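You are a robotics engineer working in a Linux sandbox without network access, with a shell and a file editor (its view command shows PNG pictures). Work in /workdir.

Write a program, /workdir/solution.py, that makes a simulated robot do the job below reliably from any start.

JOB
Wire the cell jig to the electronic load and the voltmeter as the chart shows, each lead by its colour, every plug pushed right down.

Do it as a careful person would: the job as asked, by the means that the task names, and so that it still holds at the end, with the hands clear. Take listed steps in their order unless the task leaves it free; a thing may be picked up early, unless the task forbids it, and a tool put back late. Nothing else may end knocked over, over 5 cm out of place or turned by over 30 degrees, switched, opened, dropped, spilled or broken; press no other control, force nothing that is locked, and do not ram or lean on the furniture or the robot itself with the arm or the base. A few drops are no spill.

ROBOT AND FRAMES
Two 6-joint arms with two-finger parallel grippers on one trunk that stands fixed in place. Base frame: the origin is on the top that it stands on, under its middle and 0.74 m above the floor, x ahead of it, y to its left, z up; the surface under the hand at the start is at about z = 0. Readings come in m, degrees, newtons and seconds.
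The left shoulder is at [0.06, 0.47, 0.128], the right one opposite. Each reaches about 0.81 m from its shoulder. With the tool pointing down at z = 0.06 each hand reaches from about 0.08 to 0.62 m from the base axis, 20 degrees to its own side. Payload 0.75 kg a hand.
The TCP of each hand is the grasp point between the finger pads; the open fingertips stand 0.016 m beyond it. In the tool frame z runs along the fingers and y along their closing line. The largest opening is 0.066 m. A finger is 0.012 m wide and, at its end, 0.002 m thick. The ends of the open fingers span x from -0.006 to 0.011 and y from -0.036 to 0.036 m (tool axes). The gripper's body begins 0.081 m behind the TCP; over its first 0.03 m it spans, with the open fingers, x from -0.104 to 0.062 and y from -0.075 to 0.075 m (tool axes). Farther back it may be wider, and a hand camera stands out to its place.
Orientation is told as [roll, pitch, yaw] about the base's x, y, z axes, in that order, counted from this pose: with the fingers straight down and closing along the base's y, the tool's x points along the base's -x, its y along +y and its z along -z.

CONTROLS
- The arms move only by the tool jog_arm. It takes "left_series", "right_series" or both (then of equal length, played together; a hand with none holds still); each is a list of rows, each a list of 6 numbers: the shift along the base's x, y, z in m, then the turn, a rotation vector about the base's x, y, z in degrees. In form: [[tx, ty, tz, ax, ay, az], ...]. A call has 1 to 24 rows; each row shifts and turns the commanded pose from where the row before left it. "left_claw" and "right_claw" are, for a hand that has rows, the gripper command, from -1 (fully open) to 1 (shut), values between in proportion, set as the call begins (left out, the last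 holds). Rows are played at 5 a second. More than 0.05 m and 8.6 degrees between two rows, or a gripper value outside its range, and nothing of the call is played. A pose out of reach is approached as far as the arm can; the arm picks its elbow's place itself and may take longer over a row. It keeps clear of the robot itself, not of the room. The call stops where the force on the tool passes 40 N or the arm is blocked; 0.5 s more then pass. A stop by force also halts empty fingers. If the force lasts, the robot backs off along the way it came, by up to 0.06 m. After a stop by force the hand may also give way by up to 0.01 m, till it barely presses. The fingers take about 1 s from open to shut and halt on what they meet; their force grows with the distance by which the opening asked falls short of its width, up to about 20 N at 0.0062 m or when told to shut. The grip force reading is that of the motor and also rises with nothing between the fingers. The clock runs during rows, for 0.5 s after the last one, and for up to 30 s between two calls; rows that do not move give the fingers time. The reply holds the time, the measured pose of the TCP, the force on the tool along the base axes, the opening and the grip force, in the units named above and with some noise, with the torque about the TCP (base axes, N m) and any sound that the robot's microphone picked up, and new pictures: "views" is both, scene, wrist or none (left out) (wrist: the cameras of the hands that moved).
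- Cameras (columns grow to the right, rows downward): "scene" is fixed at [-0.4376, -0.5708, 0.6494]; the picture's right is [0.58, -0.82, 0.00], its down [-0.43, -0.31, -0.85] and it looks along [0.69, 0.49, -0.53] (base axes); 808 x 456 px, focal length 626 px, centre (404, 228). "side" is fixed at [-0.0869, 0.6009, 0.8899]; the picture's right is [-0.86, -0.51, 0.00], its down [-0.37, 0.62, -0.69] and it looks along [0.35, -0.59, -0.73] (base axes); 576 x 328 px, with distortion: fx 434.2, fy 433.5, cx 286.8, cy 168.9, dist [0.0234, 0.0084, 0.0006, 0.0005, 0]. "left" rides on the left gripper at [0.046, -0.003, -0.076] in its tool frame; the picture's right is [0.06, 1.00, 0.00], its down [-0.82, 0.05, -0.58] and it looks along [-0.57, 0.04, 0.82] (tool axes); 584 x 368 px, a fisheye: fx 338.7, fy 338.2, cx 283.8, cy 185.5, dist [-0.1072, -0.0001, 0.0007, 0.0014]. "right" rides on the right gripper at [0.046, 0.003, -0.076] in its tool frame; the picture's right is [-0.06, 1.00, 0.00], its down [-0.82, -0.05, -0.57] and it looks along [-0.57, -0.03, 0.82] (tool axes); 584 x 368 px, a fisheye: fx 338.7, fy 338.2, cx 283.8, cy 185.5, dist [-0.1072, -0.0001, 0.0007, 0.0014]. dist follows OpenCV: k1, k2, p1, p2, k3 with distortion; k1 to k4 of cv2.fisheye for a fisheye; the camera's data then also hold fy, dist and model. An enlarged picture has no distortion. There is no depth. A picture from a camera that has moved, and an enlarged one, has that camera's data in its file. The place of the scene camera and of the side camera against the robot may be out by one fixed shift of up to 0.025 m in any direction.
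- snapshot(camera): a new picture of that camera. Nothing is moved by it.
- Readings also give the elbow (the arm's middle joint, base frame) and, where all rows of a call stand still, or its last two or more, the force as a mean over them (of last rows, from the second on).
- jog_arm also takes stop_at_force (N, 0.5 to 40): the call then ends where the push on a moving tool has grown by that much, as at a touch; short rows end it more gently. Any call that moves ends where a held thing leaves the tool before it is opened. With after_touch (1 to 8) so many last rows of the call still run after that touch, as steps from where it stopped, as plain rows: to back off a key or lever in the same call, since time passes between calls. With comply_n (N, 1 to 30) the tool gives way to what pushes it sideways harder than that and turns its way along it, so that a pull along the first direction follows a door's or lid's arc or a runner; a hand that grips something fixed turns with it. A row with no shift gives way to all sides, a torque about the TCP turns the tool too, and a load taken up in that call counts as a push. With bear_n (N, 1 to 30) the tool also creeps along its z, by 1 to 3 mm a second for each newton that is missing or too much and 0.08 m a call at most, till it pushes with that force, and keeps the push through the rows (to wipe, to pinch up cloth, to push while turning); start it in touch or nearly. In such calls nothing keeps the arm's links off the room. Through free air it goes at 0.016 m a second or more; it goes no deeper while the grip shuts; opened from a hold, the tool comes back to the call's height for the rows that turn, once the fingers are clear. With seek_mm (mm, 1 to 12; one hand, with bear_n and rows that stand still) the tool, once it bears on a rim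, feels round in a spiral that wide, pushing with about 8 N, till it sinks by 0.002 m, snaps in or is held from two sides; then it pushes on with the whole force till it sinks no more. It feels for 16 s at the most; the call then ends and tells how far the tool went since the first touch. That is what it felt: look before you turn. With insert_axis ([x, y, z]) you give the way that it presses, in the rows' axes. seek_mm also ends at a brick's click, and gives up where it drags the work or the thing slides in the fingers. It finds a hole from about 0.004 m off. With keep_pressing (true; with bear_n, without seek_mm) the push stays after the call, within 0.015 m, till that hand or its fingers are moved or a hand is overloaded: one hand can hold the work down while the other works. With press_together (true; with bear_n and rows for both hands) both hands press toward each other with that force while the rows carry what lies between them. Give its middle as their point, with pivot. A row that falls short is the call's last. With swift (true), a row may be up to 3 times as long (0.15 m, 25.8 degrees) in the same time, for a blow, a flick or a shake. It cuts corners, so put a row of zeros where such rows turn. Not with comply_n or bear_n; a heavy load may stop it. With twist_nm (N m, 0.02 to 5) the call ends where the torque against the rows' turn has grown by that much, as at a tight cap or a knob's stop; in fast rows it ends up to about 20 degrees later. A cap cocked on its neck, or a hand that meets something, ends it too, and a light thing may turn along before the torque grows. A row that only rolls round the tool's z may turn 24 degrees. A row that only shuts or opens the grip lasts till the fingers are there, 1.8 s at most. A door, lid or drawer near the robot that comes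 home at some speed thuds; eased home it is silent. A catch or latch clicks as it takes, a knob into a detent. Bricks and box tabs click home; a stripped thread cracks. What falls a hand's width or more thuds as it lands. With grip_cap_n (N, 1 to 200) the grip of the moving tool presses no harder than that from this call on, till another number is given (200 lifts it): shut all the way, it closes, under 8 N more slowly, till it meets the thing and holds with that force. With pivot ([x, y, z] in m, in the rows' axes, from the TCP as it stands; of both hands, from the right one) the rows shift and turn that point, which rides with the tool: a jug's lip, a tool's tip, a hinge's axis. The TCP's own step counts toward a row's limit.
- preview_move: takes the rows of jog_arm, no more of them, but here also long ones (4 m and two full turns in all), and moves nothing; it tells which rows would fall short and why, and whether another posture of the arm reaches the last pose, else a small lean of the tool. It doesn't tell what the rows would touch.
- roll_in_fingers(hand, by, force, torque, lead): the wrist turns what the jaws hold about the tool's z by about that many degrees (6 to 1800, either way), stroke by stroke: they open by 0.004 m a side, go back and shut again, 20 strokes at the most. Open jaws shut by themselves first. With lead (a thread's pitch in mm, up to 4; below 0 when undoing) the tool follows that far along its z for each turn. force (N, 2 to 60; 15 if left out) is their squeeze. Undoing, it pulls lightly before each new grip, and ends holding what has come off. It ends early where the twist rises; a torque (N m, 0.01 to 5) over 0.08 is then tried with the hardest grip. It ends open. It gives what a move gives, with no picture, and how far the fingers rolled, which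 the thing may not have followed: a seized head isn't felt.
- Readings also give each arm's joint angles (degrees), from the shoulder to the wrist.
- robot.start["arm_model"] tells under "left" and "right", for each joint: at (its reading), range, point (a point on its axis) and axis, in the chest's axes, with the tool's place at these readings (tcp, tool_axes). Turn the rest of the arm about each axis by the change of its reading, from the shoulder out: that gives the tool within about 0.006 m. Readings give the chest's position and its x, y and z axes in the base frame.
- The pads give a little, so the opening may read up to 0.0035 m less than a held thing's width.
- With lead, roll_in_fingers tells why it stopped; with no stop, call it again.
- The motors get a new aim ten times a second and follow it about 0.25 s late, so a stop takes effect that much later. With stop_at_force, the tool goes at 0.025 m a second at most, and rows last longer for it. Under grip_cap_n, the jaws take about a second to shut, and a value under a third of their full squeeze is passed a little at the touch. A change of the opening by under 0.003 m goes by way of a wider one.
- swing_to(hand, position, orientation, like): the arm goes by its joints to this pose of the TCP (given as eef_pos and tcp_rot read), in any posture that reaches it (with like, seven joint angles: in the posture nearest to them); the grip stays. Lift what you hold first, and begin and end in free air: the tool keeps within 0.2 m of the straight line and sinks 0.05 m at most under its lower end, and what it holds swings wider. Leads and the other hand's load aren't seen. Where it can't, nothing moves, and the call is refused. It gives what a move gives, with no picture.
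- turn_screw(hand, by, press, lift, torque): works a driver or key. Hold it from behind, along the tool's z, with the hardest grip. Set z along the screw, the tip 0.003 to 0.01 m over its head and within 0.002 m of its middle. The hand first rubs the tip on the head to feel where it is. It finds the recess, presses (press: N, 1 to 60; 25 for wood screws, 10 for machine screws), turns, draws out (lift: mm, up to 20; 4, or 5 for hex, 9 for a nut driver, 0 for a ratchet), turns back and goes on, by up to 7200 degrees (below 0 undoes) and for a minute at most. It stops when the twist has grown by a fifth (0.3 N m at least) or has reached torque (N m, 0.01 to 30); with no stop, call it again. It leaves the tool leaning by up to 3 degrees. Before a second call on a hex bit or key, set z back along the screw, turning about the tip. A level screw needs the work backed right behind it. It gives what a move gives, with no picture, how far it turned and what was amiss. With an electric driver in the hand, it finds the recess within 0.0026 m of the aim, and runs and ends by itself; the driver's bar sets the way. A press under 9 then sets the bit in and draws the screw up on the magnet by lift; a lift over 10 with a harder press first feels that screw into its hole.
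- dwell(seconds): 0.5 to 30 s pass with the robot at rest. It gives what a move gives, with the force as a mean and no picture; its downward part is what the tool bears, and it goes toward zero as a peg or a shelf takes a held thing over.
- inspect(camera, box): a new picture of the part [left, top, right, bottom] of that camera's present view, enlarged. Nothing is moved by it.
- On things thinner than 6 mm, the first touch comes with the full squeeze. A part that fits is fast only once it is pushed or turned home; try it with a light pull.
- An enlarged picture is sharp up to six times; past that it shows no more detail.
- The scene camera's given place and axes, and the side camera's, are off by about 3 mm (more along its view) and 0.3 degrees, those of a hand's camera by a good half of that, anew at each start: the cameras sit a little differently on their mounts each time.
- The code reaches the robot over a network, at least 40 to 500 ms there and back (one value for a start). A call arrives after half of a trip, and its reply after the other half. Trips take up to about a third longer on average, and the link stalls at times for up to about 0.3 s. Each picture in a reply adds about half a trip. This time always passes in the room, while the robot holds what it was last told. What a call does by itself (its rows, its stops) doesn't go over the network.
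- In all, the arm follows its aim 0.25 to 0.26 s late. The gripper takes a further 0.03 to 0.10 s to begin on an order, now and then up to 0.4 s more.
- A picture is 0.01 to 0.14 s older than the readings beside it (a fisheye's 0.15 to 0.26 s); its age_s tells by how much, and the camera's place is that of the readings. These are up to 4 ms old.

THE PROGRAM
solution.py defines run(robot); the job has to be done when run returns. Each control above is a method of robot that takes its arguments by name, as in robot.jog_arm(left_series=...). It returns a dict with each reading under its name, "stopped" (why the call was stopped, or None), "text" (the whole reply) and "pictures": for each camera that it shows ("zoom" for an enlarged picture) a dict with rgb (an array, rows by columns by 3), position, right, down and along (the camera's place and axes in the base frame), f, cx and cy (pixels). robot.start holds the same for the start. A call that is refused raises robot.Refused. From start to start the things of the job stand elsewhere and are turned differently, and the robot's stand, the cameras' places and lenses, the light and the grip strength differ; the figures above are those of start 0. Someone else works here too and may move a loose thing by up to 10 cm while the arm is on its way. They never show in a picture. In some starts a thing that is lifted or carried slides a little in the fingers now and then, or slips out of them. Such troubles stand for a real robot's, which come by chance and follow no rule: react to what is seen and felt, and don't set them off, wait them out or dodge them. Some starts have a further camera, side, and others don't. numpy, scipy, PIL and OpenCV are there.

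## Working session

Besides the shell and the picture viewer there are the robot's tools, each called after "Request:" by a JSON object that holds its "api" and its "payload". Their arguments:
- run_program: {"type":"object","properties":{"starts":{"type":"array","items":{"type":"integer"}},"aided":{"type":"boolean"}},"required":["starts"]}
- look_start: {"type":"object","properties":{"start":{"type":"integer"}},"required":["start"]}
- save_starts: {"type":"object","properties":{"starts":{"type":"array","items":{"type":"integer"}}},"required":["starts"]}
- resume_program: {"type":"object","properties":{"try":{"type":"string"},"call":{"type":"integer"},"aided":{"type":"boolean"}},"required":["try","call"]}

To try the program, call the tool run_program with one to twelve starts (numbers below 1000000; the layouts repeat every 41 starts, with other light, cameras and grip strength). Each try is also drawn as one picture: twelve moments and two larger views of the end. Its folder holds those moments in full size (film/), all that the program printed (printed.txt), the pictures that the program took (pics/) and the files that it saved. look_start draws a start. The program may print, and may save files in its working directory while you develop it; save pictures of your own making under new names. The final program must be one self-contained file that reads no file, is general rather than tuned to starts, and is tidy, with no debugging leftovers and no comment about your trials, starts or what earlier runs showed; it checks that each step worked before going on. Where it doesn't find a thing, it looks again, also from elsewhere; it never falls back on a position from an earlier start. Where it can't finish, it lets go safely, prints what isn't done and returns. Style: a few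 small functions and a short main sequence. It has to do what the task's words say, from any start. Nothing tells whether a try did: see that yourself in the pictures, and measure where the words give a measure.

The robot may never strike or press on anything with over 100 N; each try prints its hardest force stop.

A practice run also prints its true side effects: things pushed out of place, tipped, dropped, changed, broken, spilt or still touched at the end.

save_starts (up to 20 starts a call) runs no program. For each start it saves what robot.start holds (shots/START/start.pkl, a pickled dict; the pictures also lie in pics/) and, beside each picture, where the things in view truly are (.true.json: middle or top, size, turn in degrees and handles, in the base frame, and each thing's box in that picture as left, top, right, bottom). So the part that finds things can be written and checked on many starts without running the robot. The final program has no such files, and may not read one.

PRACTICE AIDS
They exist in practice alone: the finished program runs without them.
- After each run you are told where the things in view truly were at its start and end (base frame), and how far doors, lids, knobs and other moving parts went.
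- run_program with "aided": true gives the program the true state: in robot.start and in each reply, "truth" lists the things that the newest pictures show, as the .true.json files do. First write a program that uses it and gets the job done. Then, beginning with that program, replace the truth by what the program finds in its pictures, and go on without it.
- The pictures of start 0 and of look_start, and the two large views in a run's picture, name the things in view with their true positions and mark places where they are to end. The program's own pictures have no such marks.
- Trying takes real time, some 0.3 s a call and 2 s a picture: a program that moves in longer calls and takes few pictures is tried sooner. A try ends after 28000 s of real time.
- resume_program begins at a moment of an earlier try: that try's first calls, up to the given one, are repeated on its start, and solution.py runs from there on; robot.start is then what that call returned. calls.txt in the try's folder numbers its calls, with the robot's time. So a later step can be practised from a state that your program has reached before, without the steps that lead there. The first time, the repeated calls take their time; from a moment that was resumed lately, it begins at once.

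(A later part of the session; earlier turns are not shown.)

View /workdir/dev/v/a.png

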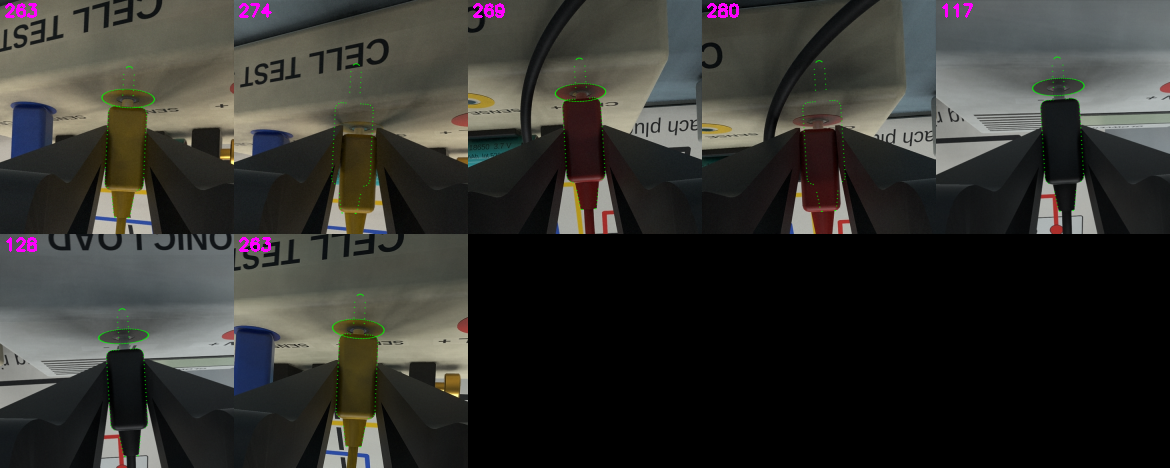

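```bash
cd /workdir && wc -l src/*.py && cat src/a_head.py src/b_arm.py
```

```text
   78 src/a_head.py
  131 src/b_arm.py
  233 src/c_sight.py
  193 src/d_bench.py
  127 src/e_plan.py
  277 src/f_work.py
   38 src/z_dev.py
 1077 total
"""Wire the cell jig to the electronic load and the voltmeter with four banana leads.

A lying plug is taken with the hand leaning back, so that a quarter turn stands it upright.
The hand camera then measures plug and socket ring together and steers the pin into the hole.
"""
import itertools
from collections import Counter
from contextlib import suppress
from dataclasses import dataclass

import cv2
import numpy as np
from scipy import ndimage
from scipy.spatial.transform import Rotation

UP = np.array([0.0, 0.0, 1.0])
TOOL_DOWN = np.diag([-1.0, 1.0, -1.0])


# ---------------------------------------------------------------- geometry

def unit(v):
    return v / np.linalg.norm(v, axis=-1, keepdims=True)


def about(axis, degrees):
    """Rotation matrix about the x, y or z axis."""
    i, j = {"x": (1, 2), "y": (2, 0), "z": (0, 1)}[axis]
    c, s = np.cos(np.radians(degrees)), np.sin(np.radians(degrees))
    m = np.eye(3)
    m[i, i], m[i, j], m[j, i], m[j, j] = c, -s, s, c
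    return m


def turn_between(a, b):
    """Rotation vector in degrees that takes the axes a to the axes b."""
    return Rotation.from_matrix(b @ a.T).as_rotvec(degrees=True)


def swing(a, b):
    """The smallest rotation that takes the direction a to the direction b."""
    return Rotation.align_vectors([b], [a])[0].as_matrix()


def heading(v):
    return np.degrees(np.arctan2(v[1], v[0]))


def tool_axes(azimuth, pitch):
    """Fingers toward the azimuth, `pitch` degrees below level: 90 is down, more leans back."""
    return about("z", azimuth) @ about("y", pitch - 90) @ TOOL_DOWN


@dataclass
class Pose:
    p: np.ndarray
    R: np.ndarray

    def __matmul__(self, other):
        return Pose(self.p + self.R @ other.p, self.R @ other.R)

    def inverse(self):
        return Pose(-self.p @ self.R, self.R.T)

    def shifted(self, shift):
        return Pose(self.p + shift, self.R)

    def to_base(self, points):
        return self.p + np.asarray(points) @ self.R.T

    def to_local(self, points):
        return (np.asarray(points) - self.p) @ self.R


class Setback(Exception):
    """A step did not work out."""


# ---------------------------------------------------------------- arms

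UPPER_ARM, UPPER_ARM_LEAN, FOREARM, HAND = 0.3059, 11.23, 0.3, 0.1997
WRIST_TO_TOOL = about("y", 90)
JOINT_LIMITS = np.array([[-172, -100, 32, -172, 0, -173], [172, 68, 160, 172, 123, 173]])
JOINT_COMFORT = np.array([[12, 12, 22, 30, 40, 45], [12, 12, 12, 30, 10, 45]])  # degrees best kept from the limits
FULL_OPENING = 0.066


class Arm:
    """One arm: its readings, the pose it was last told (`aim`) and its moves."""

    def __init__(self, robot, name):
        self.robot, self.name = robot, name
        self.side = 1 if name == "left" else -1
        self.shoulder = np.add(robot.start["chest position"], robot.start["arm_model"][name]["point"][1])
        self.read(robot.start)
        self.aim, self.windup = self.pose, np.zeros(6)
        self.mount = View(robot.start["pictures"][name]).eye.inverse() @ self.pose

    def read(self, reply):
        turn = Rotation.from_euler("xyz", reply[self.name + "_tcp_rot"], degrees=True)
        self.pose = Pose(np.array(reply[self.name + "_eef_pos"]), turn.as_matrix() @ TOOL_DOWN)
        self.joints = np.delete(reply[self.name + "_joint angles"], 2)
        self.joints[[0, 3, 5]] *= -self.side
        self.width = reply[self.name + "_width"]
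        self.force = np.array(reply[self.name + "_force"])
        self.heard = str(reply.get("heard", ""))
        self.reply = reply  #dev

    def elbow_at(self, q):
        return self.shoulder + about("z", q[0]) @ about("y", q[1] + UPPER_ARM_LEAN) @ UP * UPPER_ARM

    def pose_at(self, q):
        forearm = about("z", q[0]) @ about("y", q[1] + q[2] - 90)
        axes = forearm @ about("x", q[3]) @ about("y", q[4]) @ about("x", q[5]) @ WRIST_TO_TOOL
        return Pose(self.elbow_at(q) + FOREARM * forearm[:, 0] + HAND * axes[:, 2], axes)

    def angles(self, pose):
        """Joint angles for a pose of the TCP, whether within the joints' ranges or not."""
        wrist = pose.p - HAND * pose.R[:, 2] - self.shoulder
        span = np.linalg.norm(wrist)
        rise = np.degrees(np.arcsin(wrist[2] / span))
        upper, fore = (np.degrees(np.arccos(np.clip((span ** 2 + a ** 2 - b ** 2) / (2 * span * a), -1, 1)))
                       for a, b in ((UPPER_ARM, FOREARM), (FOREARM, UPPER_ARM)))
        waist, shoulder = heading(wrist), 90 - rise - upper - UPPER_ARM_LEAN
        rest = (about("z", waist) @ about("y", fore - rise)).T @ pose.R @ WRIST_TO_TOOL.T
        hand = (np.arctan2(rest[1, 0], -rest[2, 0]), np.arccos(np.clip(rest[0, 0], -1, 1)),
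                np.arctan2(rest[0, 1], rest[0, 2]))
        return np.r_[waist, shoulder, fore - rise + 90 - shoulder, np.degrees(hand)]

    def margins(self, pose):
        """Degrees left to the joints' limits; with any below 0 the pose is out of reach."""
        return (self.angles(pose) - JOINT_LIMITS) * [[1], [-1]]

    def stiction(self):
        """Degrees by which friction lets each joint trail its aim; the shoulder's grow with the reach."""
        reach = np.linalg.norm((self.pose.to_base(-0.15 * UP) - self.shoulder)[:2])
        return np.array([0.06, 0.15 + 1.3 * reach, 0.25, 0, 0, 0])

    def play(self, poses, opening=None):
        """Lead the aim through the poses. After a stop, or a row that falls short, the aim is where the tool is."""
        claw = {} if opening is None else {self.name + "_claw": 1 - 2 * opening / FULL_OPENING}
        for first in range(0, len(poses), 24):
            legs = list(itertools.pairwise([poses[first - 1] if first else self.aim] + poses[first:first + 24]))
            rows = [np.r_[b.p - a.p, turn_between(a.R, b.R)].tolist() for a, b in legs]
            reply = self.robot.jog_arm(**{self.name + "_series": rows}, **claw)
            self.read(reply)
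            for a, self.aim in legs:
                self.windup = (self.windup + self.angles(self.aim) - self.angles(a)).clip(-self.stiction(), self.stiction())
            note_move(self, reply, len(rows))  #dev
            if reply["stopped"] or "short" in reply["text"]:
                missed, self.aim = np.linalg.norm(poses[-1].p - self.pose.p), self.pose
                if reply["stopped"] or missed > 0.04:
                    raise Setback(f"the {self.name} arm did not get where it was sent")
                return

    def line(self, start, goal, step):
        """Poses along a straight line. A wide turn goes the way that the joints can follow."""
        turn = turn_between(start.R, goal.R)
        q0, q1 = self.angles(start), self.angles(goal)
        for count in itertools.count(1 + int(np.linalg.norm(goal.p - start.p) / step)):
            poses = [Pose(start.p + t * (goal.p - start.p),
                          self.pose_at(q0 + t * (q1 - q0)).R if np.linalg.norm(turn) > 25 or abs(q1 - q0).max() > 150
                          else Rotation.from_rotvec(t * turn, degrees=True).as_matrix() @ start.R)
                     for t in np.arange(1, count + 1) / count]
            if all(np.linalg.norm(turn_between(a.R, b.R)) < 8.4 for a, b in zip([start] + poses, poses)):
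                return poses

    def move(self, *goals, step=0.04, opening=None):
        legs = zip((self.aim,) + goals, goals)
        self.play([pose for a, b in legs for pose in self.line(a, b, step)] + [goals[-1]], opening)

    def steer(self, goal, step=0.015, opening=None):
        """A short, exact move: it allows for the present sag and for the friction of joints that turn back."""
        aim = Pose(goal.p + self.aim.p - self.pose.p, goal.R @ self.pose.R.T @ self.aim.R)
        windup = self.stiction() * np.tanh((self.angles(goal) - self.angles(self.pose)) / 0.1)
        if self.margins(aim).min() > -5:
            aim = self.pose_at(self.angles(aim) + windup - self.windup)
        self.move(aim, step=step, opening=opening)

    def unwind(self):
        """Where the wrist has flipped over, swing it back to the posture that the plans assume."""
        q = self.angles(self.pose)
        if abs(q - self.joints).max() > 90:
            q[[0, 3, 5]] *= -self.side
            orientation = Rotation.from_matrix(self.pose.R @ TOOL_DOWN).as_euler("xyz", degrees=True)
            with suppress(self.robot.Refused):
                self.read(self.robot.swing_to(hand=self.name, position=self.pose.p.tolist(),
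                                              orientation=orientation.tolist(), like=np.insert(q, 2, 0).tolist()))
                self.aim = self.pose
            note("  retry: unwind", q, self.joints)  #dev

    def grip(self, opening):
        self.play([self.aim], opening)

    def seek(self, direction, force):
        """Bear down in that direction, feel round for a hole and push into it."""
        reply = self.robot.jog_arm(**{self.name + "_series": [[0] * 6] * 2},
                                   bear_n=force, seek_mm=5, insert_axis=direction.tolist())
        self.read(reply)
        self.aim, self.windup = self.pose, np.zeros(6)
        note("  seek", force, self.heard, reply["stopped"], [l for l in reply["text"].split("\n") if "first touch" in l])  #dev

    def look(self, box):
        """An enlarged picture from the hand camera. The arm creeps at rest, so its pose is taken anew."""
        view = View(self.robot.inspect(camera=self.name, box=list(box))["pictures"]["zoom"])
        self.pose = view.eye @ self.mount
        return view
```

```bash
cd /workdir && cat src/c_sight.py
```

```text
# ---------------------------------------------------------------- sight

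# Plug frame: origin in the middle of the body, x toward the pin, z up when it lies on the bench.
BODY, ROUNDING = np.array([0.030, 0.0139, 0.0139]), 0.0024
TIP, TIP_RADIUS, PIN_RADIUS = 0.032, 0.0016, 0.002
BOOT_END, BOOT_RADII = 0.0253, (0.0045, 0.003)
GRAZING = 0.3  # a face seen at a smaller sine than this mirrors its surroundings
RING_RADIUS = 0.0096


class View:
    """A picture without distortion, and the pose of the camera that took it."""

    def __init__(self, picture):
        self.rgb = picture["rgb"].astype(np.float32)
        self.f, self.centre = picture["f"], np.array([picture["cx"], picture["cy"]]) - 0.5
        axes = Rotation.from_matrix(np.transpose([picture[k] for k in ("right", "down", "along")]))
        self.eye = Pose(np.array(picture["position"]), axes.as_matrix())

    def pixel(self, points):
        local = self.eye.to_local(points)
        return local[..., :2] / np.maximum(local[..., 2:], 1e-3) * self.f + self.centre

    def holds(self, pixels):
        return np.all((pixels > 2) & (pixels < np.array(self.rgb.shape[1::-1]) - 3), axis=-1)

    def onto(self, point, height):
        """Where the line of sight through the point meets that height."""
        ray = point - self.eye.p
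        return self.eye.p + ray * (height - self.eye.p[2]) / ray[2]

    def sample(self, pixels):
        columns, rows = np.moveaxis(pixels.astype(np.float32), -1, 0)
        return cv2.remap(self.rgb, columns, rows, cv2.INTER_CUBIC, borderMode=cv2.BORDER_REPLICATE).clip(0)


def tone(rgb, colour):
    """Grows with the likeness to a lead's colour; its differences hardly depend on the light."""
    r, g, b = np.moveaxis(np.log(rgb + 8), -1, 0)
    if colour == "red":
        return r - g - 0.5 * np.maximum(g - b, 0)
    if colour == "yellow":
        return g - b - 2 * np.maximum(r - g - 0.2, 0)
    if colour == "blue":
        return b - (r + g) / 2
    return 0.6 * np.min([r, g, b], axis=0) - 1.6 * np.max([r, g, b], axis=0)


def circle(radius, count):
    angles = np.linspace(0, 2 * np.pi, count, endpoint=False)
    return radius * np.c_[np.cos(angles), np.sin(angles), np.zeros(count)]


class RingShape:
    """The coloured ring round a socket."""
    name = "ring"
    inside, outside = circle(0.007, 12), circle(0.0135, 12)
    headings, rolls, slack, gloom, hidden = [0], [0], (20, 20, 20, 4, 4, 1), 0, 3

    @staticmethod
    def outline(eye):
        """Points of the outline as seen from the eye, their outward normals, and which are bare metal."""
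        points = circle(RING_RADIUS, 90)
        return points, unit(np.cross(np.cross(UP, points), eye - points)), np.zeros(90, bool)


class PlugShape:
    """A banana plug: pin, rounded body and tapered boot."""
    name = "plug"
    inside = np.array([(x, y, 0) for x in (-11, -4, 4, 11) for y in (-4, 4)] + [(x, 0, 0) for x in (-18, -20, -22, -24)]) / 1000
    outside = np.array([(x, s * y, 0) for x, y in ((-25, 9), (-11, 12), (0, 12), (11, 12), (20, 3), (23, 2)) for s in (-1, 1)]) / 1000
    headings, rolls, slack, gloom, hidden = range(0, 360, 10), [0, 30, -30], (20, 20, 20, 5, 5, 30), 0, 0

    @staticmethod
    def body_outline(eye):
        corners = np.array(list(itertools.product((-1, 1), repeat=3))) * (BODY / 2 - ROUNDING)
        facing = eye * (np.abs(eye) - BODY / 2 > GRAZING * np.linalg.norm(eye))
        seen = (corners - facing) @ swing(UP, -facing)
        starts = corners[cv2.convexHull((seen[:, :2] / seen[:, 2:]).astype(np.float32), returnPoints=False)[:, 0]]
        ends = np.roll(starts, -1, axis=0)
        normals = unit(np.cross(starts - eye, ends - eye))
        normals *= np.sign(normals @ eye)[:, None]
        for a, b, normal, following in zip(starts, ends, normals, np.roll(normals, -1, axis=0)):
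            for t in middles(np.linalg.norm(np.cross(b - a, unit(eye))) ** 0.5 * 110):
                yield a + t * (b - a) + ROUNDING * normal, normal
            for t in middles(3 * np.linalg.norm(following - normal)):
                between = unit(normal + t * (following - normal))
                yield b + ROUNDING * between, between

    @classmethod
    def outline(cls, eye):
        axis, near = np.array([1.0, 0, 0]), unit(eye * [0, 1, 1])
        side = np.cross(axis, near)
        marks = [(point, normal, False) for point, normal in cls.body_outline(eye)
                 if abs(point @ side) > 1.1 * (PIN_RADIUS if normal[0] > 0 else BOOT_RADII[0])]
        for out in (-side, side):
            a, b = out * BOOT_RADII[0] - axis * BODY[0] / 2, out * BOOT_RADII[1] - axis * BOOT_END
            normal = unit(np.cross(a - eye, b - eye))
            marks += [(a + t * (b - a), normal * np.sign(normal @ out), False) for t in np.linspace(0.3, 0.85, 5)]
            for angle in (0.9, 1.0, 1.1):
                rim = BOOT_RADII[1] * (np.sin(angle) * out + np.cos(angle) * np.sign(eye[0] + BOOT_END) * near)
                marks.append((rim - axis * BOOT_END, unit(np.cross(side, eye - rim + axis * BOOT_END)), False))
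            marks += [(axis * x + out * PIN_RADIUS, out, True) for x in np.linspace(0.021, 0.029, 5)]
        ball = axis * (TIP - TIP_RADIUS)
        for angle in np.linspace(-0.8, 0.8, 9):
            normal = np.cos(angle) * unit(np.cross(side, ball - eye)) + np.sin(angle) * side
            marks.append((ball + TIP_RADIUS * normal, normal, True))
        return map(np.array, zip(*marks))


class HeldShape(PlugShape):
    """A plug in the hand: an edge against something dark is likely a finger's."""
    gloom = 0.4


def middles(count):
    """The middles of so many equal parts of 0..1."""
    return (np.arange(int(count)) + 0.5) / max(int(count), 1)


def match(view, shape, colour, plane, span):
    """Poses in a plane, up to `span` from its origin, where the picture has the shape's colour pattern."""
    cell = 0.0015
    steps = np.arange(-span - 0.03, span + 0.03, cell)
    grid = plane.to_base(np.stack(np.meshgrid(steps, steps, [0], indexing="ij"), axis=-1)[:, :, 0])
    pixels = view.pixel(grid)
    tones = cv2.GaussianBlur(tone(view.sample(pixels), colour), (0, 0), 0.6)
    usable = view.holds(pixels) & (np.linalg.norm(grid - plane.p, axis=-1) < span)
    relief = cv2.morphologyEx(tones, cv2.MORPH_TOPHAT, np.ones((17, 17), np.uint8))
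    cells = np.argwhere(usable & (cv2.blur(relief, (9, 9)) > 0.1))
    scores = np.zeros(tones.shape + (len(shape.headings),))
    for k, angle in enumerate(shape.headings):
        inside, outside = (ndimage.map_coordinates(tones, (cells[:, None] + (points @ about("z", angle).T)[:, :2] / cell).T, order=1)
                           for points in (shape.inside, shape.outside))
        contrast = np.sort(inside, axis=0)[shape.hidden:][:4].mean(axis=0) - np.sort(outside, axis=0)[-4:].mean(axis=0)
        scores[cells[:, 0], cells[:, 1], k] = contrast
    best = scores.max(axis=2)
    peaks = np.argwhere((best > 0.12) & (best == ndimage.maximum_filter(best, 17)))
    return [(Pose(grid[i, j], plane.R @ about("z", shape.headings[scores[i, j].argmax()])), best[i, j]) for i, j in peaks]


def edge_offsets(view, points, normals, metal, colour, reach, gloom):
    """How far outside each outline point the picture has edges (three each, 1 m for none); and pixels per metre."""
    pixels, across = view.pixel(points), (normals @ view.eye.R)[:, :2]
    scale = view.f / (view.eye.to_local(points)[:, 2] * np.linalg.norm(across, axis=1))
    across = unit(across)[:, None]
    half = int(2 * np.clip(reach * np.median(scale), 2.5, 60))
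    steps = np.arange(-half - 6, half + 7) / 2
    line = pixels[:, None] + steps[:, None] * across
    profile = np.mean([view.sample(line + k * across[..., ::-1] * [-1, 1]) for k in (-1, 0, 1)], axis=0)
    tones, steps = tone(profile, colour), steps[6:-6]
    drop = np.where(metal[:, None], 0.4, tones[:, :-12] - tones[:, 12:]).clip(0, 0.4)
    slope = np.linalg.norm(ndimage.gaussian_filter1d(profile, 2, axis=1, order=1), axis=2)
    before, here, after = slope[:, 5:-7], slope[:, 6:-6], slope[:, 7:-5]
    edge = (here >= before) & (here > after) & (drop > 0.15) & (here > 0.6 + 1.4 * metal[:, None])
    score = edge * here * drop / (profile.mean(axis=2)[:, 6:-6] + 20) * view.holds(pixels)[:, None]
    i, j = np.arange(len(points))[:, None], np.argsort(-score, axis=1)[:, :3]
    offsets = steps[j] + 0.25 * (before - after)[i, j] / np.minimum((before - 2 * here + after)[i, j], -1e-6)
    score, behind = score[i, j], profile[i, j + 12].max(axis=2)
    found = (score > 0.25 * score[:, :1]) & (behind > gloom * (np.percentile(behind[:, 0], 80) + 30))
    return np.where(found, offsets / scale[:, None], 1), np.median(scale)


def fit(view, shape, colour, guess, slack):
    """Lay the shape's outline on the picture's edges; gives its pose and the share of it that agrees.

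    `slack` is how far it may shift along its axes (mm) and turn about them (degrees).
    Each round lets many trial steps settle on their nearest edges and takes the best.
    """
    pose, spread = guess, np.r_[np.divide(slack[:3], 1000), np.radians(slack[3:])]
    prior, trials = np.diag(spread ** -2), np.random.default_rng(0).normal(size=(40, 6))
    for reach in np.minimum([5, 3, 1.5, 0.7, 0.3], max(slack[:2])) / 1000:
        points, normals, metal = shape.outline(pose.to_local(view.eye.p))
        offsets, scale = edge_offsets(view, pose.to_base(points), normals @ pose.R.T, metal, colour, reach, shape.gloom)
        noise, slopes = max(reach / 6, 0.5 / scale, 0.00008), np.c_[normals, np.cross(points, normals)]
        back = np.r_[pose.to_local(guess.p), np.radians(turn_between(pose.R, guess.R)) @ pose.R]
        steps = trials @ np.linalg.inv(np.linalg.cholesky(slopes.T @ slopes / len(points) / (reach / 4) ** 2 + prior))
        for width in noise * np.array([3, 2, 1.5, 1.5, 1.5]):
            moved = steps @ slopes.T
            gaps = offsets - moved[..., None]
            gaps = np.take_along_axis(gaps, np.abs(gaps).argmin(axis=2, keepdims=True), axis=2)
            weighted = (slopes * (width / 2 / (width ** 2 + gaps ** 2)) ** 2).swapaxes(1, 2)
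            steps = np.linalg.solve(weighted @ slopes + prior, weighted @ (moved[..., None] + gaps) + prior @ back[:, None])[..., 0]
        agreement = np.mean(1 / (1 + (gaps / noise) ** 2), axis=(1, 2))
        best = np.argmax(agreement - 0.01 * np.sum(((steps - back) / spread) ** 2, axis=1))
        pose = pose @ Pose(steps[best, :3], Rotation.from_rotvec(steps[best, 3:]).as_matrix())
    return pose, agreement[best]


def best_fit(view, shape, colour, guesses, slack):
    """The best fit from any of the guesses, each also tried in the shape's other attitudes."""
    best = (None, 0)
    for roll, guess in itertools.product(shape.rolls, guesses):
        if best[1] < 0.75:
            best = max(best, fit(view, shape, colour, Pose(guess.p, guess.R @ about("x", roll)), slack), key=lambda item: item[1])
    return best


def sightings(view, shape, colour, plane, span, least):
    """The poses of all things of that shape and colour near a plane, the clearest first."""
    found = []
    for guess, contrast in match(view, shape, colour, plane, span):
        if contrast > 0.25:
            pose, agreement = best_fit(view, shape, colour, [guess], shape.slack)
            if agreement > least:
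                found.append((contrast * agreement ** 2, pose))
                note_fit(view, shape, pose, contrast, agreement)  #dev
    return [pose for _, pose in sorted(found, key=lambda item: -item[0])]


def track(view, shape, colour, last, span, slack=None, least=0.4):
    """The present pose of a thing that was at `last`, give or take `span`."""
    matches = sorted(match(view, shape, colour, last, span), key=lambda item: -item[1]) if span else []
    beside = [last.shifted(view.eye.R @ step) for step in circle(0.007, 8 if span else 0)]
    pose, agreement = best_fit(view, shape, colour, [last] + [guess for guess, _ in matches[:4]] + beside, slack or shape.slack)
    if pose is not None: note_fit(view, shape, pose, 0, agreement); pose.q = agreement  #dev
    note("    track", shape.name, colour, "%.2f" % agreement, *([mm(pose.p), angles(pose), "moved", mm(pose.p - last.p)] if pose else []), level=2)  #dev
    if agreement < least:
        raise Setback(f"lost sight of the {colour} {shape.name}")
    return pose


def has_cable(view, colour, plug):
    """Whether a cable of the plug's colour leaves its boot."""
    strips = np.array([[(-x, y, 0) for x in np.linspace(0.003, 0.024, 8)] for y in (0, -0.006, 0.006)])
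    for bend, droop in itertools.product(range(-40, 41, 5), (-15, 0, 15)):
        points = strips @ (about("z", bend) @ about("y", droop)).T - [BOOT_END, 0, 0]
        middle, left, right = tone(view.sample(view.pixel(plug.to_base(points))), colour)
        if np.percentile(middle - np.maximum(left, right), 30) > 0.2:
            return True
    return False
```

```bash
cd /workdir && cat src/d_bench.py src/e_plan.py
```

```text
# ---------------------------------------------------------------- the bench

# The chart joins the two sockets that are ringed in the same colour.
COLOURS = ("black", "blue", "red", "yellow")
# Name, height, width, distance between the sockets, and their colours from left to right.
BOXES = (("load", 0.046, 0.15, 0.05, ("red", "black")),
         ("jig", 0.034, 0.19, 0.044, ("red", "yellow", "blue", "black")),
         ("voltmeter", 0.04, 0.12, 0.05, ("blue", "yellow")))
BOX_DEPTH, FRONT_TO_SOCKETS = 0.128, 0.024
LYING = BODY[2] / 2
WIDE, NEAR, HELD = (100, 0, 468, 368), (150, 0, 420, 270), (160, 0, 400, 240)  # parts of a hand camera's view


def level(place, azimuth=0):
    return Pose(np.array(place, float), about("z", azimuth))


@dataclass(eq=False)
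class Box:
    """Its pose is that of the middle of its row of sockets."""
    name: str
    height: float
    width: float
    spacing: float
    colours: tuple
    pose: Pose = None

    @property
    def block(self):
        """The pose of the middle of its foot, and its extent from there."""
        foot = self.pose @ level([BOX_DEPTH / 2 - FRONT_TO_SOCKETS, 0, -self.height])
        return foot, [BOX_DEPTH / 2, self.width / 2, self.height]

    def covers(self, place):
        foot, extent = self.block
        return np.all(np.abs(foot.to_local(place))[:2] < extent[:2])


@dataclass(eq=False)
class Socket:
    box: Box
    colour: str
    plugged: bool = False

    @property
    def offset(self):
        index = self.box.colours.index(self.colour)
        return np.array([0, ((len(self.box.colours) - 1) / 2 - index) * self.box.spacing, 0])

    @property
    def place(self):
        return self.box.pose.to_base(self.offset)

    def __str__(self):
        return f"the {self.colour} socket of the {self.box.name}"


class Bench:
    """The arms, and what is known of the things they work on."""

    def __init__(self, robot):
        self.arms = [Arm(robot, "left"), Arm(robot, "right")]
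        self.boxes = [Box(*entry) for entry in BOXES]
        self.sockets = [Socket(box, colour) for box in self.boxes for colour in box.colours]
        self.loose = {colour: [] for colour in COLOURS}
        self.doubts = Counter()  # how often each choice has failed since the last success

    def free(self, colour):
        return [socket for socket in self.sockets if socket.colour == colour and not socket.plugged]

    def obstacles(self):
        """Rounded blocks as (pose, half sizes, rounding): robot, boxes, chart and seated plugs."""
        blocks = [(level([0, 0, 0]), [0, 0, 0.09], 0.05),
                  (Pose(0.125 * UP, about("y", -18)), [0, 0, 0.5], 0.03)]
        blocks += [(level(arm.shoulder * [1, 1, 0]), [0, 0, 0.13], 0.07) for arm in self.arms]
        blocks += [(*box.block, 0) for box in self.boxes]
        blocks += [(self.boxes[1].pose @ level([0.24, 0, 0]), [0.1, 1, 0.24], 0)]
        return blocks + [(level(socket.place), [0, 0, 0.05], 0.009) for socket in self.sockets if socket.plugged]


def above(arm, pose, height=0.0):
    """The pose raised by that height. Where the arm cannot lean back so far up there, it leans less."""
    options = [Pose(pose.p + height * UP, pose.R @ about("y", -less)) for less in range(0, 41, 4)]
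    return next((option for option in options if arm.margins(option).min() > 3),
                max(options, key=lambda option: arm.margins(option).min()))


def lookout(arm, x, y):
    """A pose from which the hand camera has a wide view of the bench round that place."""
    place = [np.clip(x + 0.03, 0.1, 0.3), arm.side * np.clip(arm.side * y, 0.08, 0.33), 0.34]
    return above(arm, Pose(np.array(place), tool_axes(0, 106)))


def rise(arm, height=0.17):
    if arm.aim.p[2] < height - 0.01:
        arm.move(above(arm, arm.aim, height - arm.aim.p[2]))


def park(arm):
    """Rise clear of the leads and go to the arm's own side."""
    home = lookout(arm, 0.17, arm.side)
    if np.linalg.norm(arm.aim.p - home.p) > 0.02:
        rise(arm)
        arm.move(home)


def bring(bench, arm, *goals, opening=None):
    """Send one arm somewhere, with the other one out of its way."""
    for other in bench.arms:
        if other is not arm:
            park(other)
    arm.move(*goals, opening=opening)


def overviews(bench, likely):
    """Pictures of the bench from above, from all over. Places on the list `likely`, which may grow, come first."""
    others = [(x, y) for x in (0.17, 0.27, 0.07) for y in (0.16, -0.16, -0.04, 0.04, 0.3, -0.3)]
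    while others:
        x, y = (likely or others).pop(0)[:2]
        arm = bench.arms[int(y < 0)]
        rise(arm)
        bring(bench, arm, lookout(arm, x, y), opening=FULL_OPENING)
        arm.unwind()
        yield arm.look(WIDE)


def locate_boxes(bench, view, boxes):
    """Place those of the boxes whose free rings show in their pattern; gives the boxes placed."""
    plane = level([0.35, view.eye.p[1], 0.04])
    rings = {colour: [ring.p for ring in sightings(view, RingShape, colour, plane, 0.22, least=0.8)
                      if abs(ring.p[2] - plane.p[2]) < 0.05] for colour in COLOURS}
    placed = []
    for box in boxes:
        seen = [(socket, view.onto(place, box.height)) for socket in bench.sockets
                if socket.box is box and not socket.plugged for place in rings[socket.colour]]
        pairs = [((left.offset - right.offset)[1], heading(a - b) - 90, left, a)
                 for (left, a), (right, b) in itertools.combinations(seen, 2) if left is not right
                 and abs(np.linalg.norm(a - b) / (left.offset - right.offset)[1] - 1) < 0.15 and abs(heading(a - b) - 90) < 35]
        if pairs:
            _, turn, socket, place = max(pairs, key=lambda pair: pair[0])
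            box.pose = level(place, turn) @ level(-socket.offset)
            placed.append(box)
            note("box", box.name, mm(box.pose.p), "%.0f" % turn, len(pairs))  #dev
    return placed


def find_boxes(bench, boxes):
    """Find the boxes from above, then measure each from nearby."""
    missing = list(boxes)
    for view in overviews(bench, []):
        placed = locate_boxes(bench, view, missing)
        missing = [box for box in missing if box not in placed]
        if not missing:
            break
    else:
        raise Setback(f"the {missing[0].name} is nowhere to be seen")
    for box in reversed(boxes):
        arm = bench.arms[int(box.pose.p[1] < 0)]
        bring(bench, arm, above(arm, Pose(box.pose.p - [0.05, 0, 0], tool_axes(0, 95)), 0.15))
        locate_boxes(bench, arm.look(WIDE), [box])


def loose_plugs(bench, view, colour):
    """The plugs of one colour that show in an overview and are not in a socket."""
    plugs = []
    for plug in sightings(view, PlugShape, colour, level([0.22, view.eye.p[1], LYING]), 0.3, least=0.45):
        seated = any(np.linalg.norm(view.onto(plug.p, socket.place[2] + 0.015) - socket.place) < 0.035
                     for socket in bench.sockets if socket.plugged)
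        if not seated and has_cable(view, colour, plug):
            support = max(box.height * box.covers(view.onto(plug.p, box.height + LYING)) for box in bench.boxes)
            plugs.append(level(view.onto(plug.p, support + LYING), heading(plug.R[:, 0])))
    return plugs


def find_plugs(bench, colour):
    """Look for the loose plugs of one lead, and note the others that come into view."""
    seen, likely = {each: [] for each in COLOURS}, [plug.p for plug in bench.loose[colour]]
    for view in overviews(bench, likely):
        before = len(seen[colour])
        for each in filter(bench.free, COLOURS):
            seen[each] += [plug for plug in loose_plugs(bench, view, each)
                           if all(np.linalg.norm(plug.p - other.p) > 0.07 for other in seen[each])]
        if len(seen[colour]) >= len(bench.free(colour)):
            break
        if len(seen[colour]) > before and not likely:
            likely.append(seen[colour][0].to_base([-0.42, 0, 0]))
    for each, plugs in seen.items():
        unseen = [old for old in bench.loose[each] if all(np.linalg.norm(old.p - new.p) > 0.12 for new in plugs)]
        bench.loose[each] = (plugs + (unseen if each != colour else []))[:len(bench.free(each))]
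    note("plugs", colour, *[mm(p.p) + " %.0f" % heading(p.R[:, 0]) for p in seen[colour]])  #dev
    return sorted(bench.loose[colour], key=lambda plug: -plug.p[1])


# ---------------------------------------------------------------- planning

FINGERTIP = 0.016
# Balls (x, y, z, radius in the tool frame) that cover the nearly shut fingers, and the rest of the hand.
FINGER_BALLS = [(0, side * y, z, radius) for side in (-1, 1) for y, z, radius in
                ((0.016, 0.01, 0.005), (0.021, -0.015, 0.009), (0.026, -0.04, 0.013), (0.03, -0.065, 0.017))]
HAND_BALLS = ([(0, y, -0.096, 0.02) for y in np.linspace(-0.057, 0.057, 5)]
              + [(0.046, 0, -0.088, 0.018), (-0.05, 0, -0.11, 0.025), (-0.082, 0, -0.112, 0.03),
                 (0, 0, -0.14, 0.04), (0, 0, -0.2, 0.04)])
BALLS = np.array(FINGER_BALLS + HAND_BALLS)
LEANS = {126: 0, 121: 0.3, 116: 0.9}  # pitches of the hand from which a plug can be stood up, and their cost
DETOUR = 4  # the cost of laying a plug down to grip it anew
STEEP = {100: DETOUR + 0.5, 85: DETOUR + 0.8}  # pitches that only serve for that
TOWING_LENGTH = 0.35


def grip_pose(pitch, yaw=0, roll=0):
    """The pose of the TCP in the frame of the plug that it grips."""
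    axes = about("z", yaw) @ about("x", roll) @ tool_axes(180, pitch)
    return Pose(-0.002 * UP - FINGERTIP * axes[:, 2], axes)


def upright(ring, azimuth, height, back=0.0):
    """A plug that stands with its tip so high over a ring, for a hand that points toward the azimuth."""
    axes = swing(UP, ring.R[:, 2]) @ about("z", azimuth + 180) @ about("y", 90)
    return Pose(ring.p + axes @ [-TIP - height, 0, back], axes)


def strain(obstacles, arm, pose):
    """The cost of a pose: it grows near joint limits and near obstacles."""
    margins = arm.margins(pose)
    if margins.min() < 0:
        return np.inf
    centres = pose.to_base(BALLS[:, :3])
    centres = np.r_[centres, np.linspace(centres[-1], arm.elbow_at(arm.angles(pose)), 6)[1:]]
    radii = np.r_[BALLS[:, 3], [0.035] * 5]
    gaps = [(centres[:, 2] - radii)[len(FINGER_BALLS):].min()]
    for block, half, rounding in obstacles:
        beyond = np.abs(block.to_local(centres)) - half
        gaps.append((np.linalg.norm(beyond.clip(0), axis=1) + beyond.max(axis=1).clip(None, 0) - radii).min() - rounding)
    return 3 * np.sum((1 - margins / JOINT_COMFORT).clip(0) ** 2) + np.sum(((0.018 - np.array(gaps)).clip(0) / 0.01) ** 2)


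def best_grip(bench, arm, plug):
    """The cheapest grip on a lying plug, as (cost, (pitch, yaw, roll))."""
    options = [(cost + (yaw / 20) ** 2 + (roll / 14) ** 2, (pitch, yaw + flip, roll))
               for pitch, cost in (LEANS | STEEP).items() for flip in ((0, 180) if pitch in STEEP else (0,))
               for yaw in range(-24, 25, 8) for roll in range(-14, 15, 7)]
    obstacles, best = bench.obstacles(), (np.inf, None)
    for cost, style in sorted(options):
        if cost < best[0]:
            pose = plug @ grip_pose(*style)
            over = pose.shifted(0.045 * UP)
            if arm.margins(over).min() > 0 and abs(arm.angles(over) - arm.angles(pose)).max() < 60:
                cost += strain(obstacles, arm, pose) + bench.doubts[arm, style] + 1.5 * bench.doubts[arm, style[0] in STEEP]
                best = min(best, (cost, style), key=lambda option: option[0])
    return best


def best_approach(bench, arm, socket, grip):
    """The cheapest way for the hand to point at a socket, as (cost, azimuth)."""
    def cost(azimuth):
        poses = [upright(level(socket.place), azimuth, *stage) @ grip for stage in ((-0.017, 0), (0.04, 0.08))]
        room = min(np.linalg.norm((pose.p - HAND * pose.R[:, 2] - arm.shoulder)[:2]) for pose in poses)
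        return (sum(strain(obstacles, arm, pose) for pose in poses) + (max(0, 0.19 - room) / 0.04) ** 2
                + (azimuth / 70) ** 2 + bench.doubts[arm, socket, round(azimuth / 30)])
    obstacles = bench.obstacles()
    return min((cost(azimuth), azimuth) for azimuth in range(-110, 111, 5))


def best_arm(bench, plug, socket):
    """The arm that takes the plug to the socket most easily, as (cost, arm)."""
    options = []
    for arm in bench.arms:
        cost, style = best_grip(bench, arm, plug)
        if style and style[0] in LEANS:
            cost += min(best_approach(bench, arm, socket, grip_pose(style[0]))[0], DETOUR)
        options.append((cost, arm))
    return min(options, key=lambda option: option[0])


def towed(plug, socket):
    """Where a plug will lie once the other end of its lead has been carried to the socket."""
    away = (plug.p - socket.place) * [1, 1, 0]
    slack = TOWING_LENGTH - np.linalg.norm(away)
    return plug if slack > 0 else level(plug.p + slack * unit(away), heading(away))


def next_job(bench, colour):
    """Which end of the lead to do now, as (arm, plug, socket)."""
    plugs, sockets = find_plugs(bench, colour), bench.free(colour)
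    if not plugs:
        raise Setback(f"no loose {colour} plug is to be seen")
    if len(plugs) < len(sockets):
        sockets = [sockets[int(plugs[0].R[1, 0] < 0)]]
    ends, options = list(zip(plugs, sockets)), []
    for (plug, socket), (other_plug, other_socket) in zip(ends, reversed(ends)):
        cost, arm = best_arm(bench, plug, socket)
        first = cost  #dev
        if other_socket is not socket:
            cost += 0.7 * min(best_arm(bench, towed(other_plug, socket), other_socket)[0], 10)
            cost += ((np.linalg.norm(other_plug.p - socket.place) - 0.3) / 0.1) ** 2
        options.append((cost, arm, plug, socket))
        note("  option", socket, arm.name, "%.1f %.1f" % (first, cost))  #dev
    return min(options, key=lambda option: option[0])[1:]


def best_spot(bench, arm, socket, grip):
    """A pose on the bench where the held plug can be laid down, and taken up well for its socket."""
    obstacles, here, colour = bench.obstacles(), arm.pose.p, socket.colour
    ends = [other.place for other in bench.sockets if other.colour == colour and other.plugged]
    anchor = (ends + [plug.p for plug in bench.loose[colour]] + [here * [1, -1, 1]])[0]
    others = [plug.p for plugs in bench.loose.values() for plug in plugs]
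    onward = {each: min(best_approach(bench, each, socket, grip_pose(126))[0], 20) for each in bench.arms}
    best = (np.inf, level([*here[:2], LYING], heading((arm.pose @ grip.inverse()).R[:, 1]) - 90))
    for x, y, turn in itertools.product(np.arange(0.1, 0.34, 0.03), np.arange(-0.33, 0.34, 0.03), range(-60, 61, 20)):
        spot = level([x, y, LYING], heading([x, y] - anchor[:2]) + turn)
        cost = ((turn / 40) ** 2 + 4 * np.linalg.norm(spot.p - here) + ((np.linalg.norm(spot.p - anchor) - 0.29) / 0.06) ** 4
                + sum(3 for other in others if np.linalg.norm(spot.p - other) < 0.06))
        if cost < best[0]:
            cost += strain(obstacles, arm, spot @ grip)
            cost += min(strain(obstacles, each, spot @ grip_pose(126)) + onward[each] for each in bench.arms)
            best = min(best, (cost, spot), key=lambda option: option[0])
    note("  spot cost %.1f" % best[0])  #dev
    return best[1]
```

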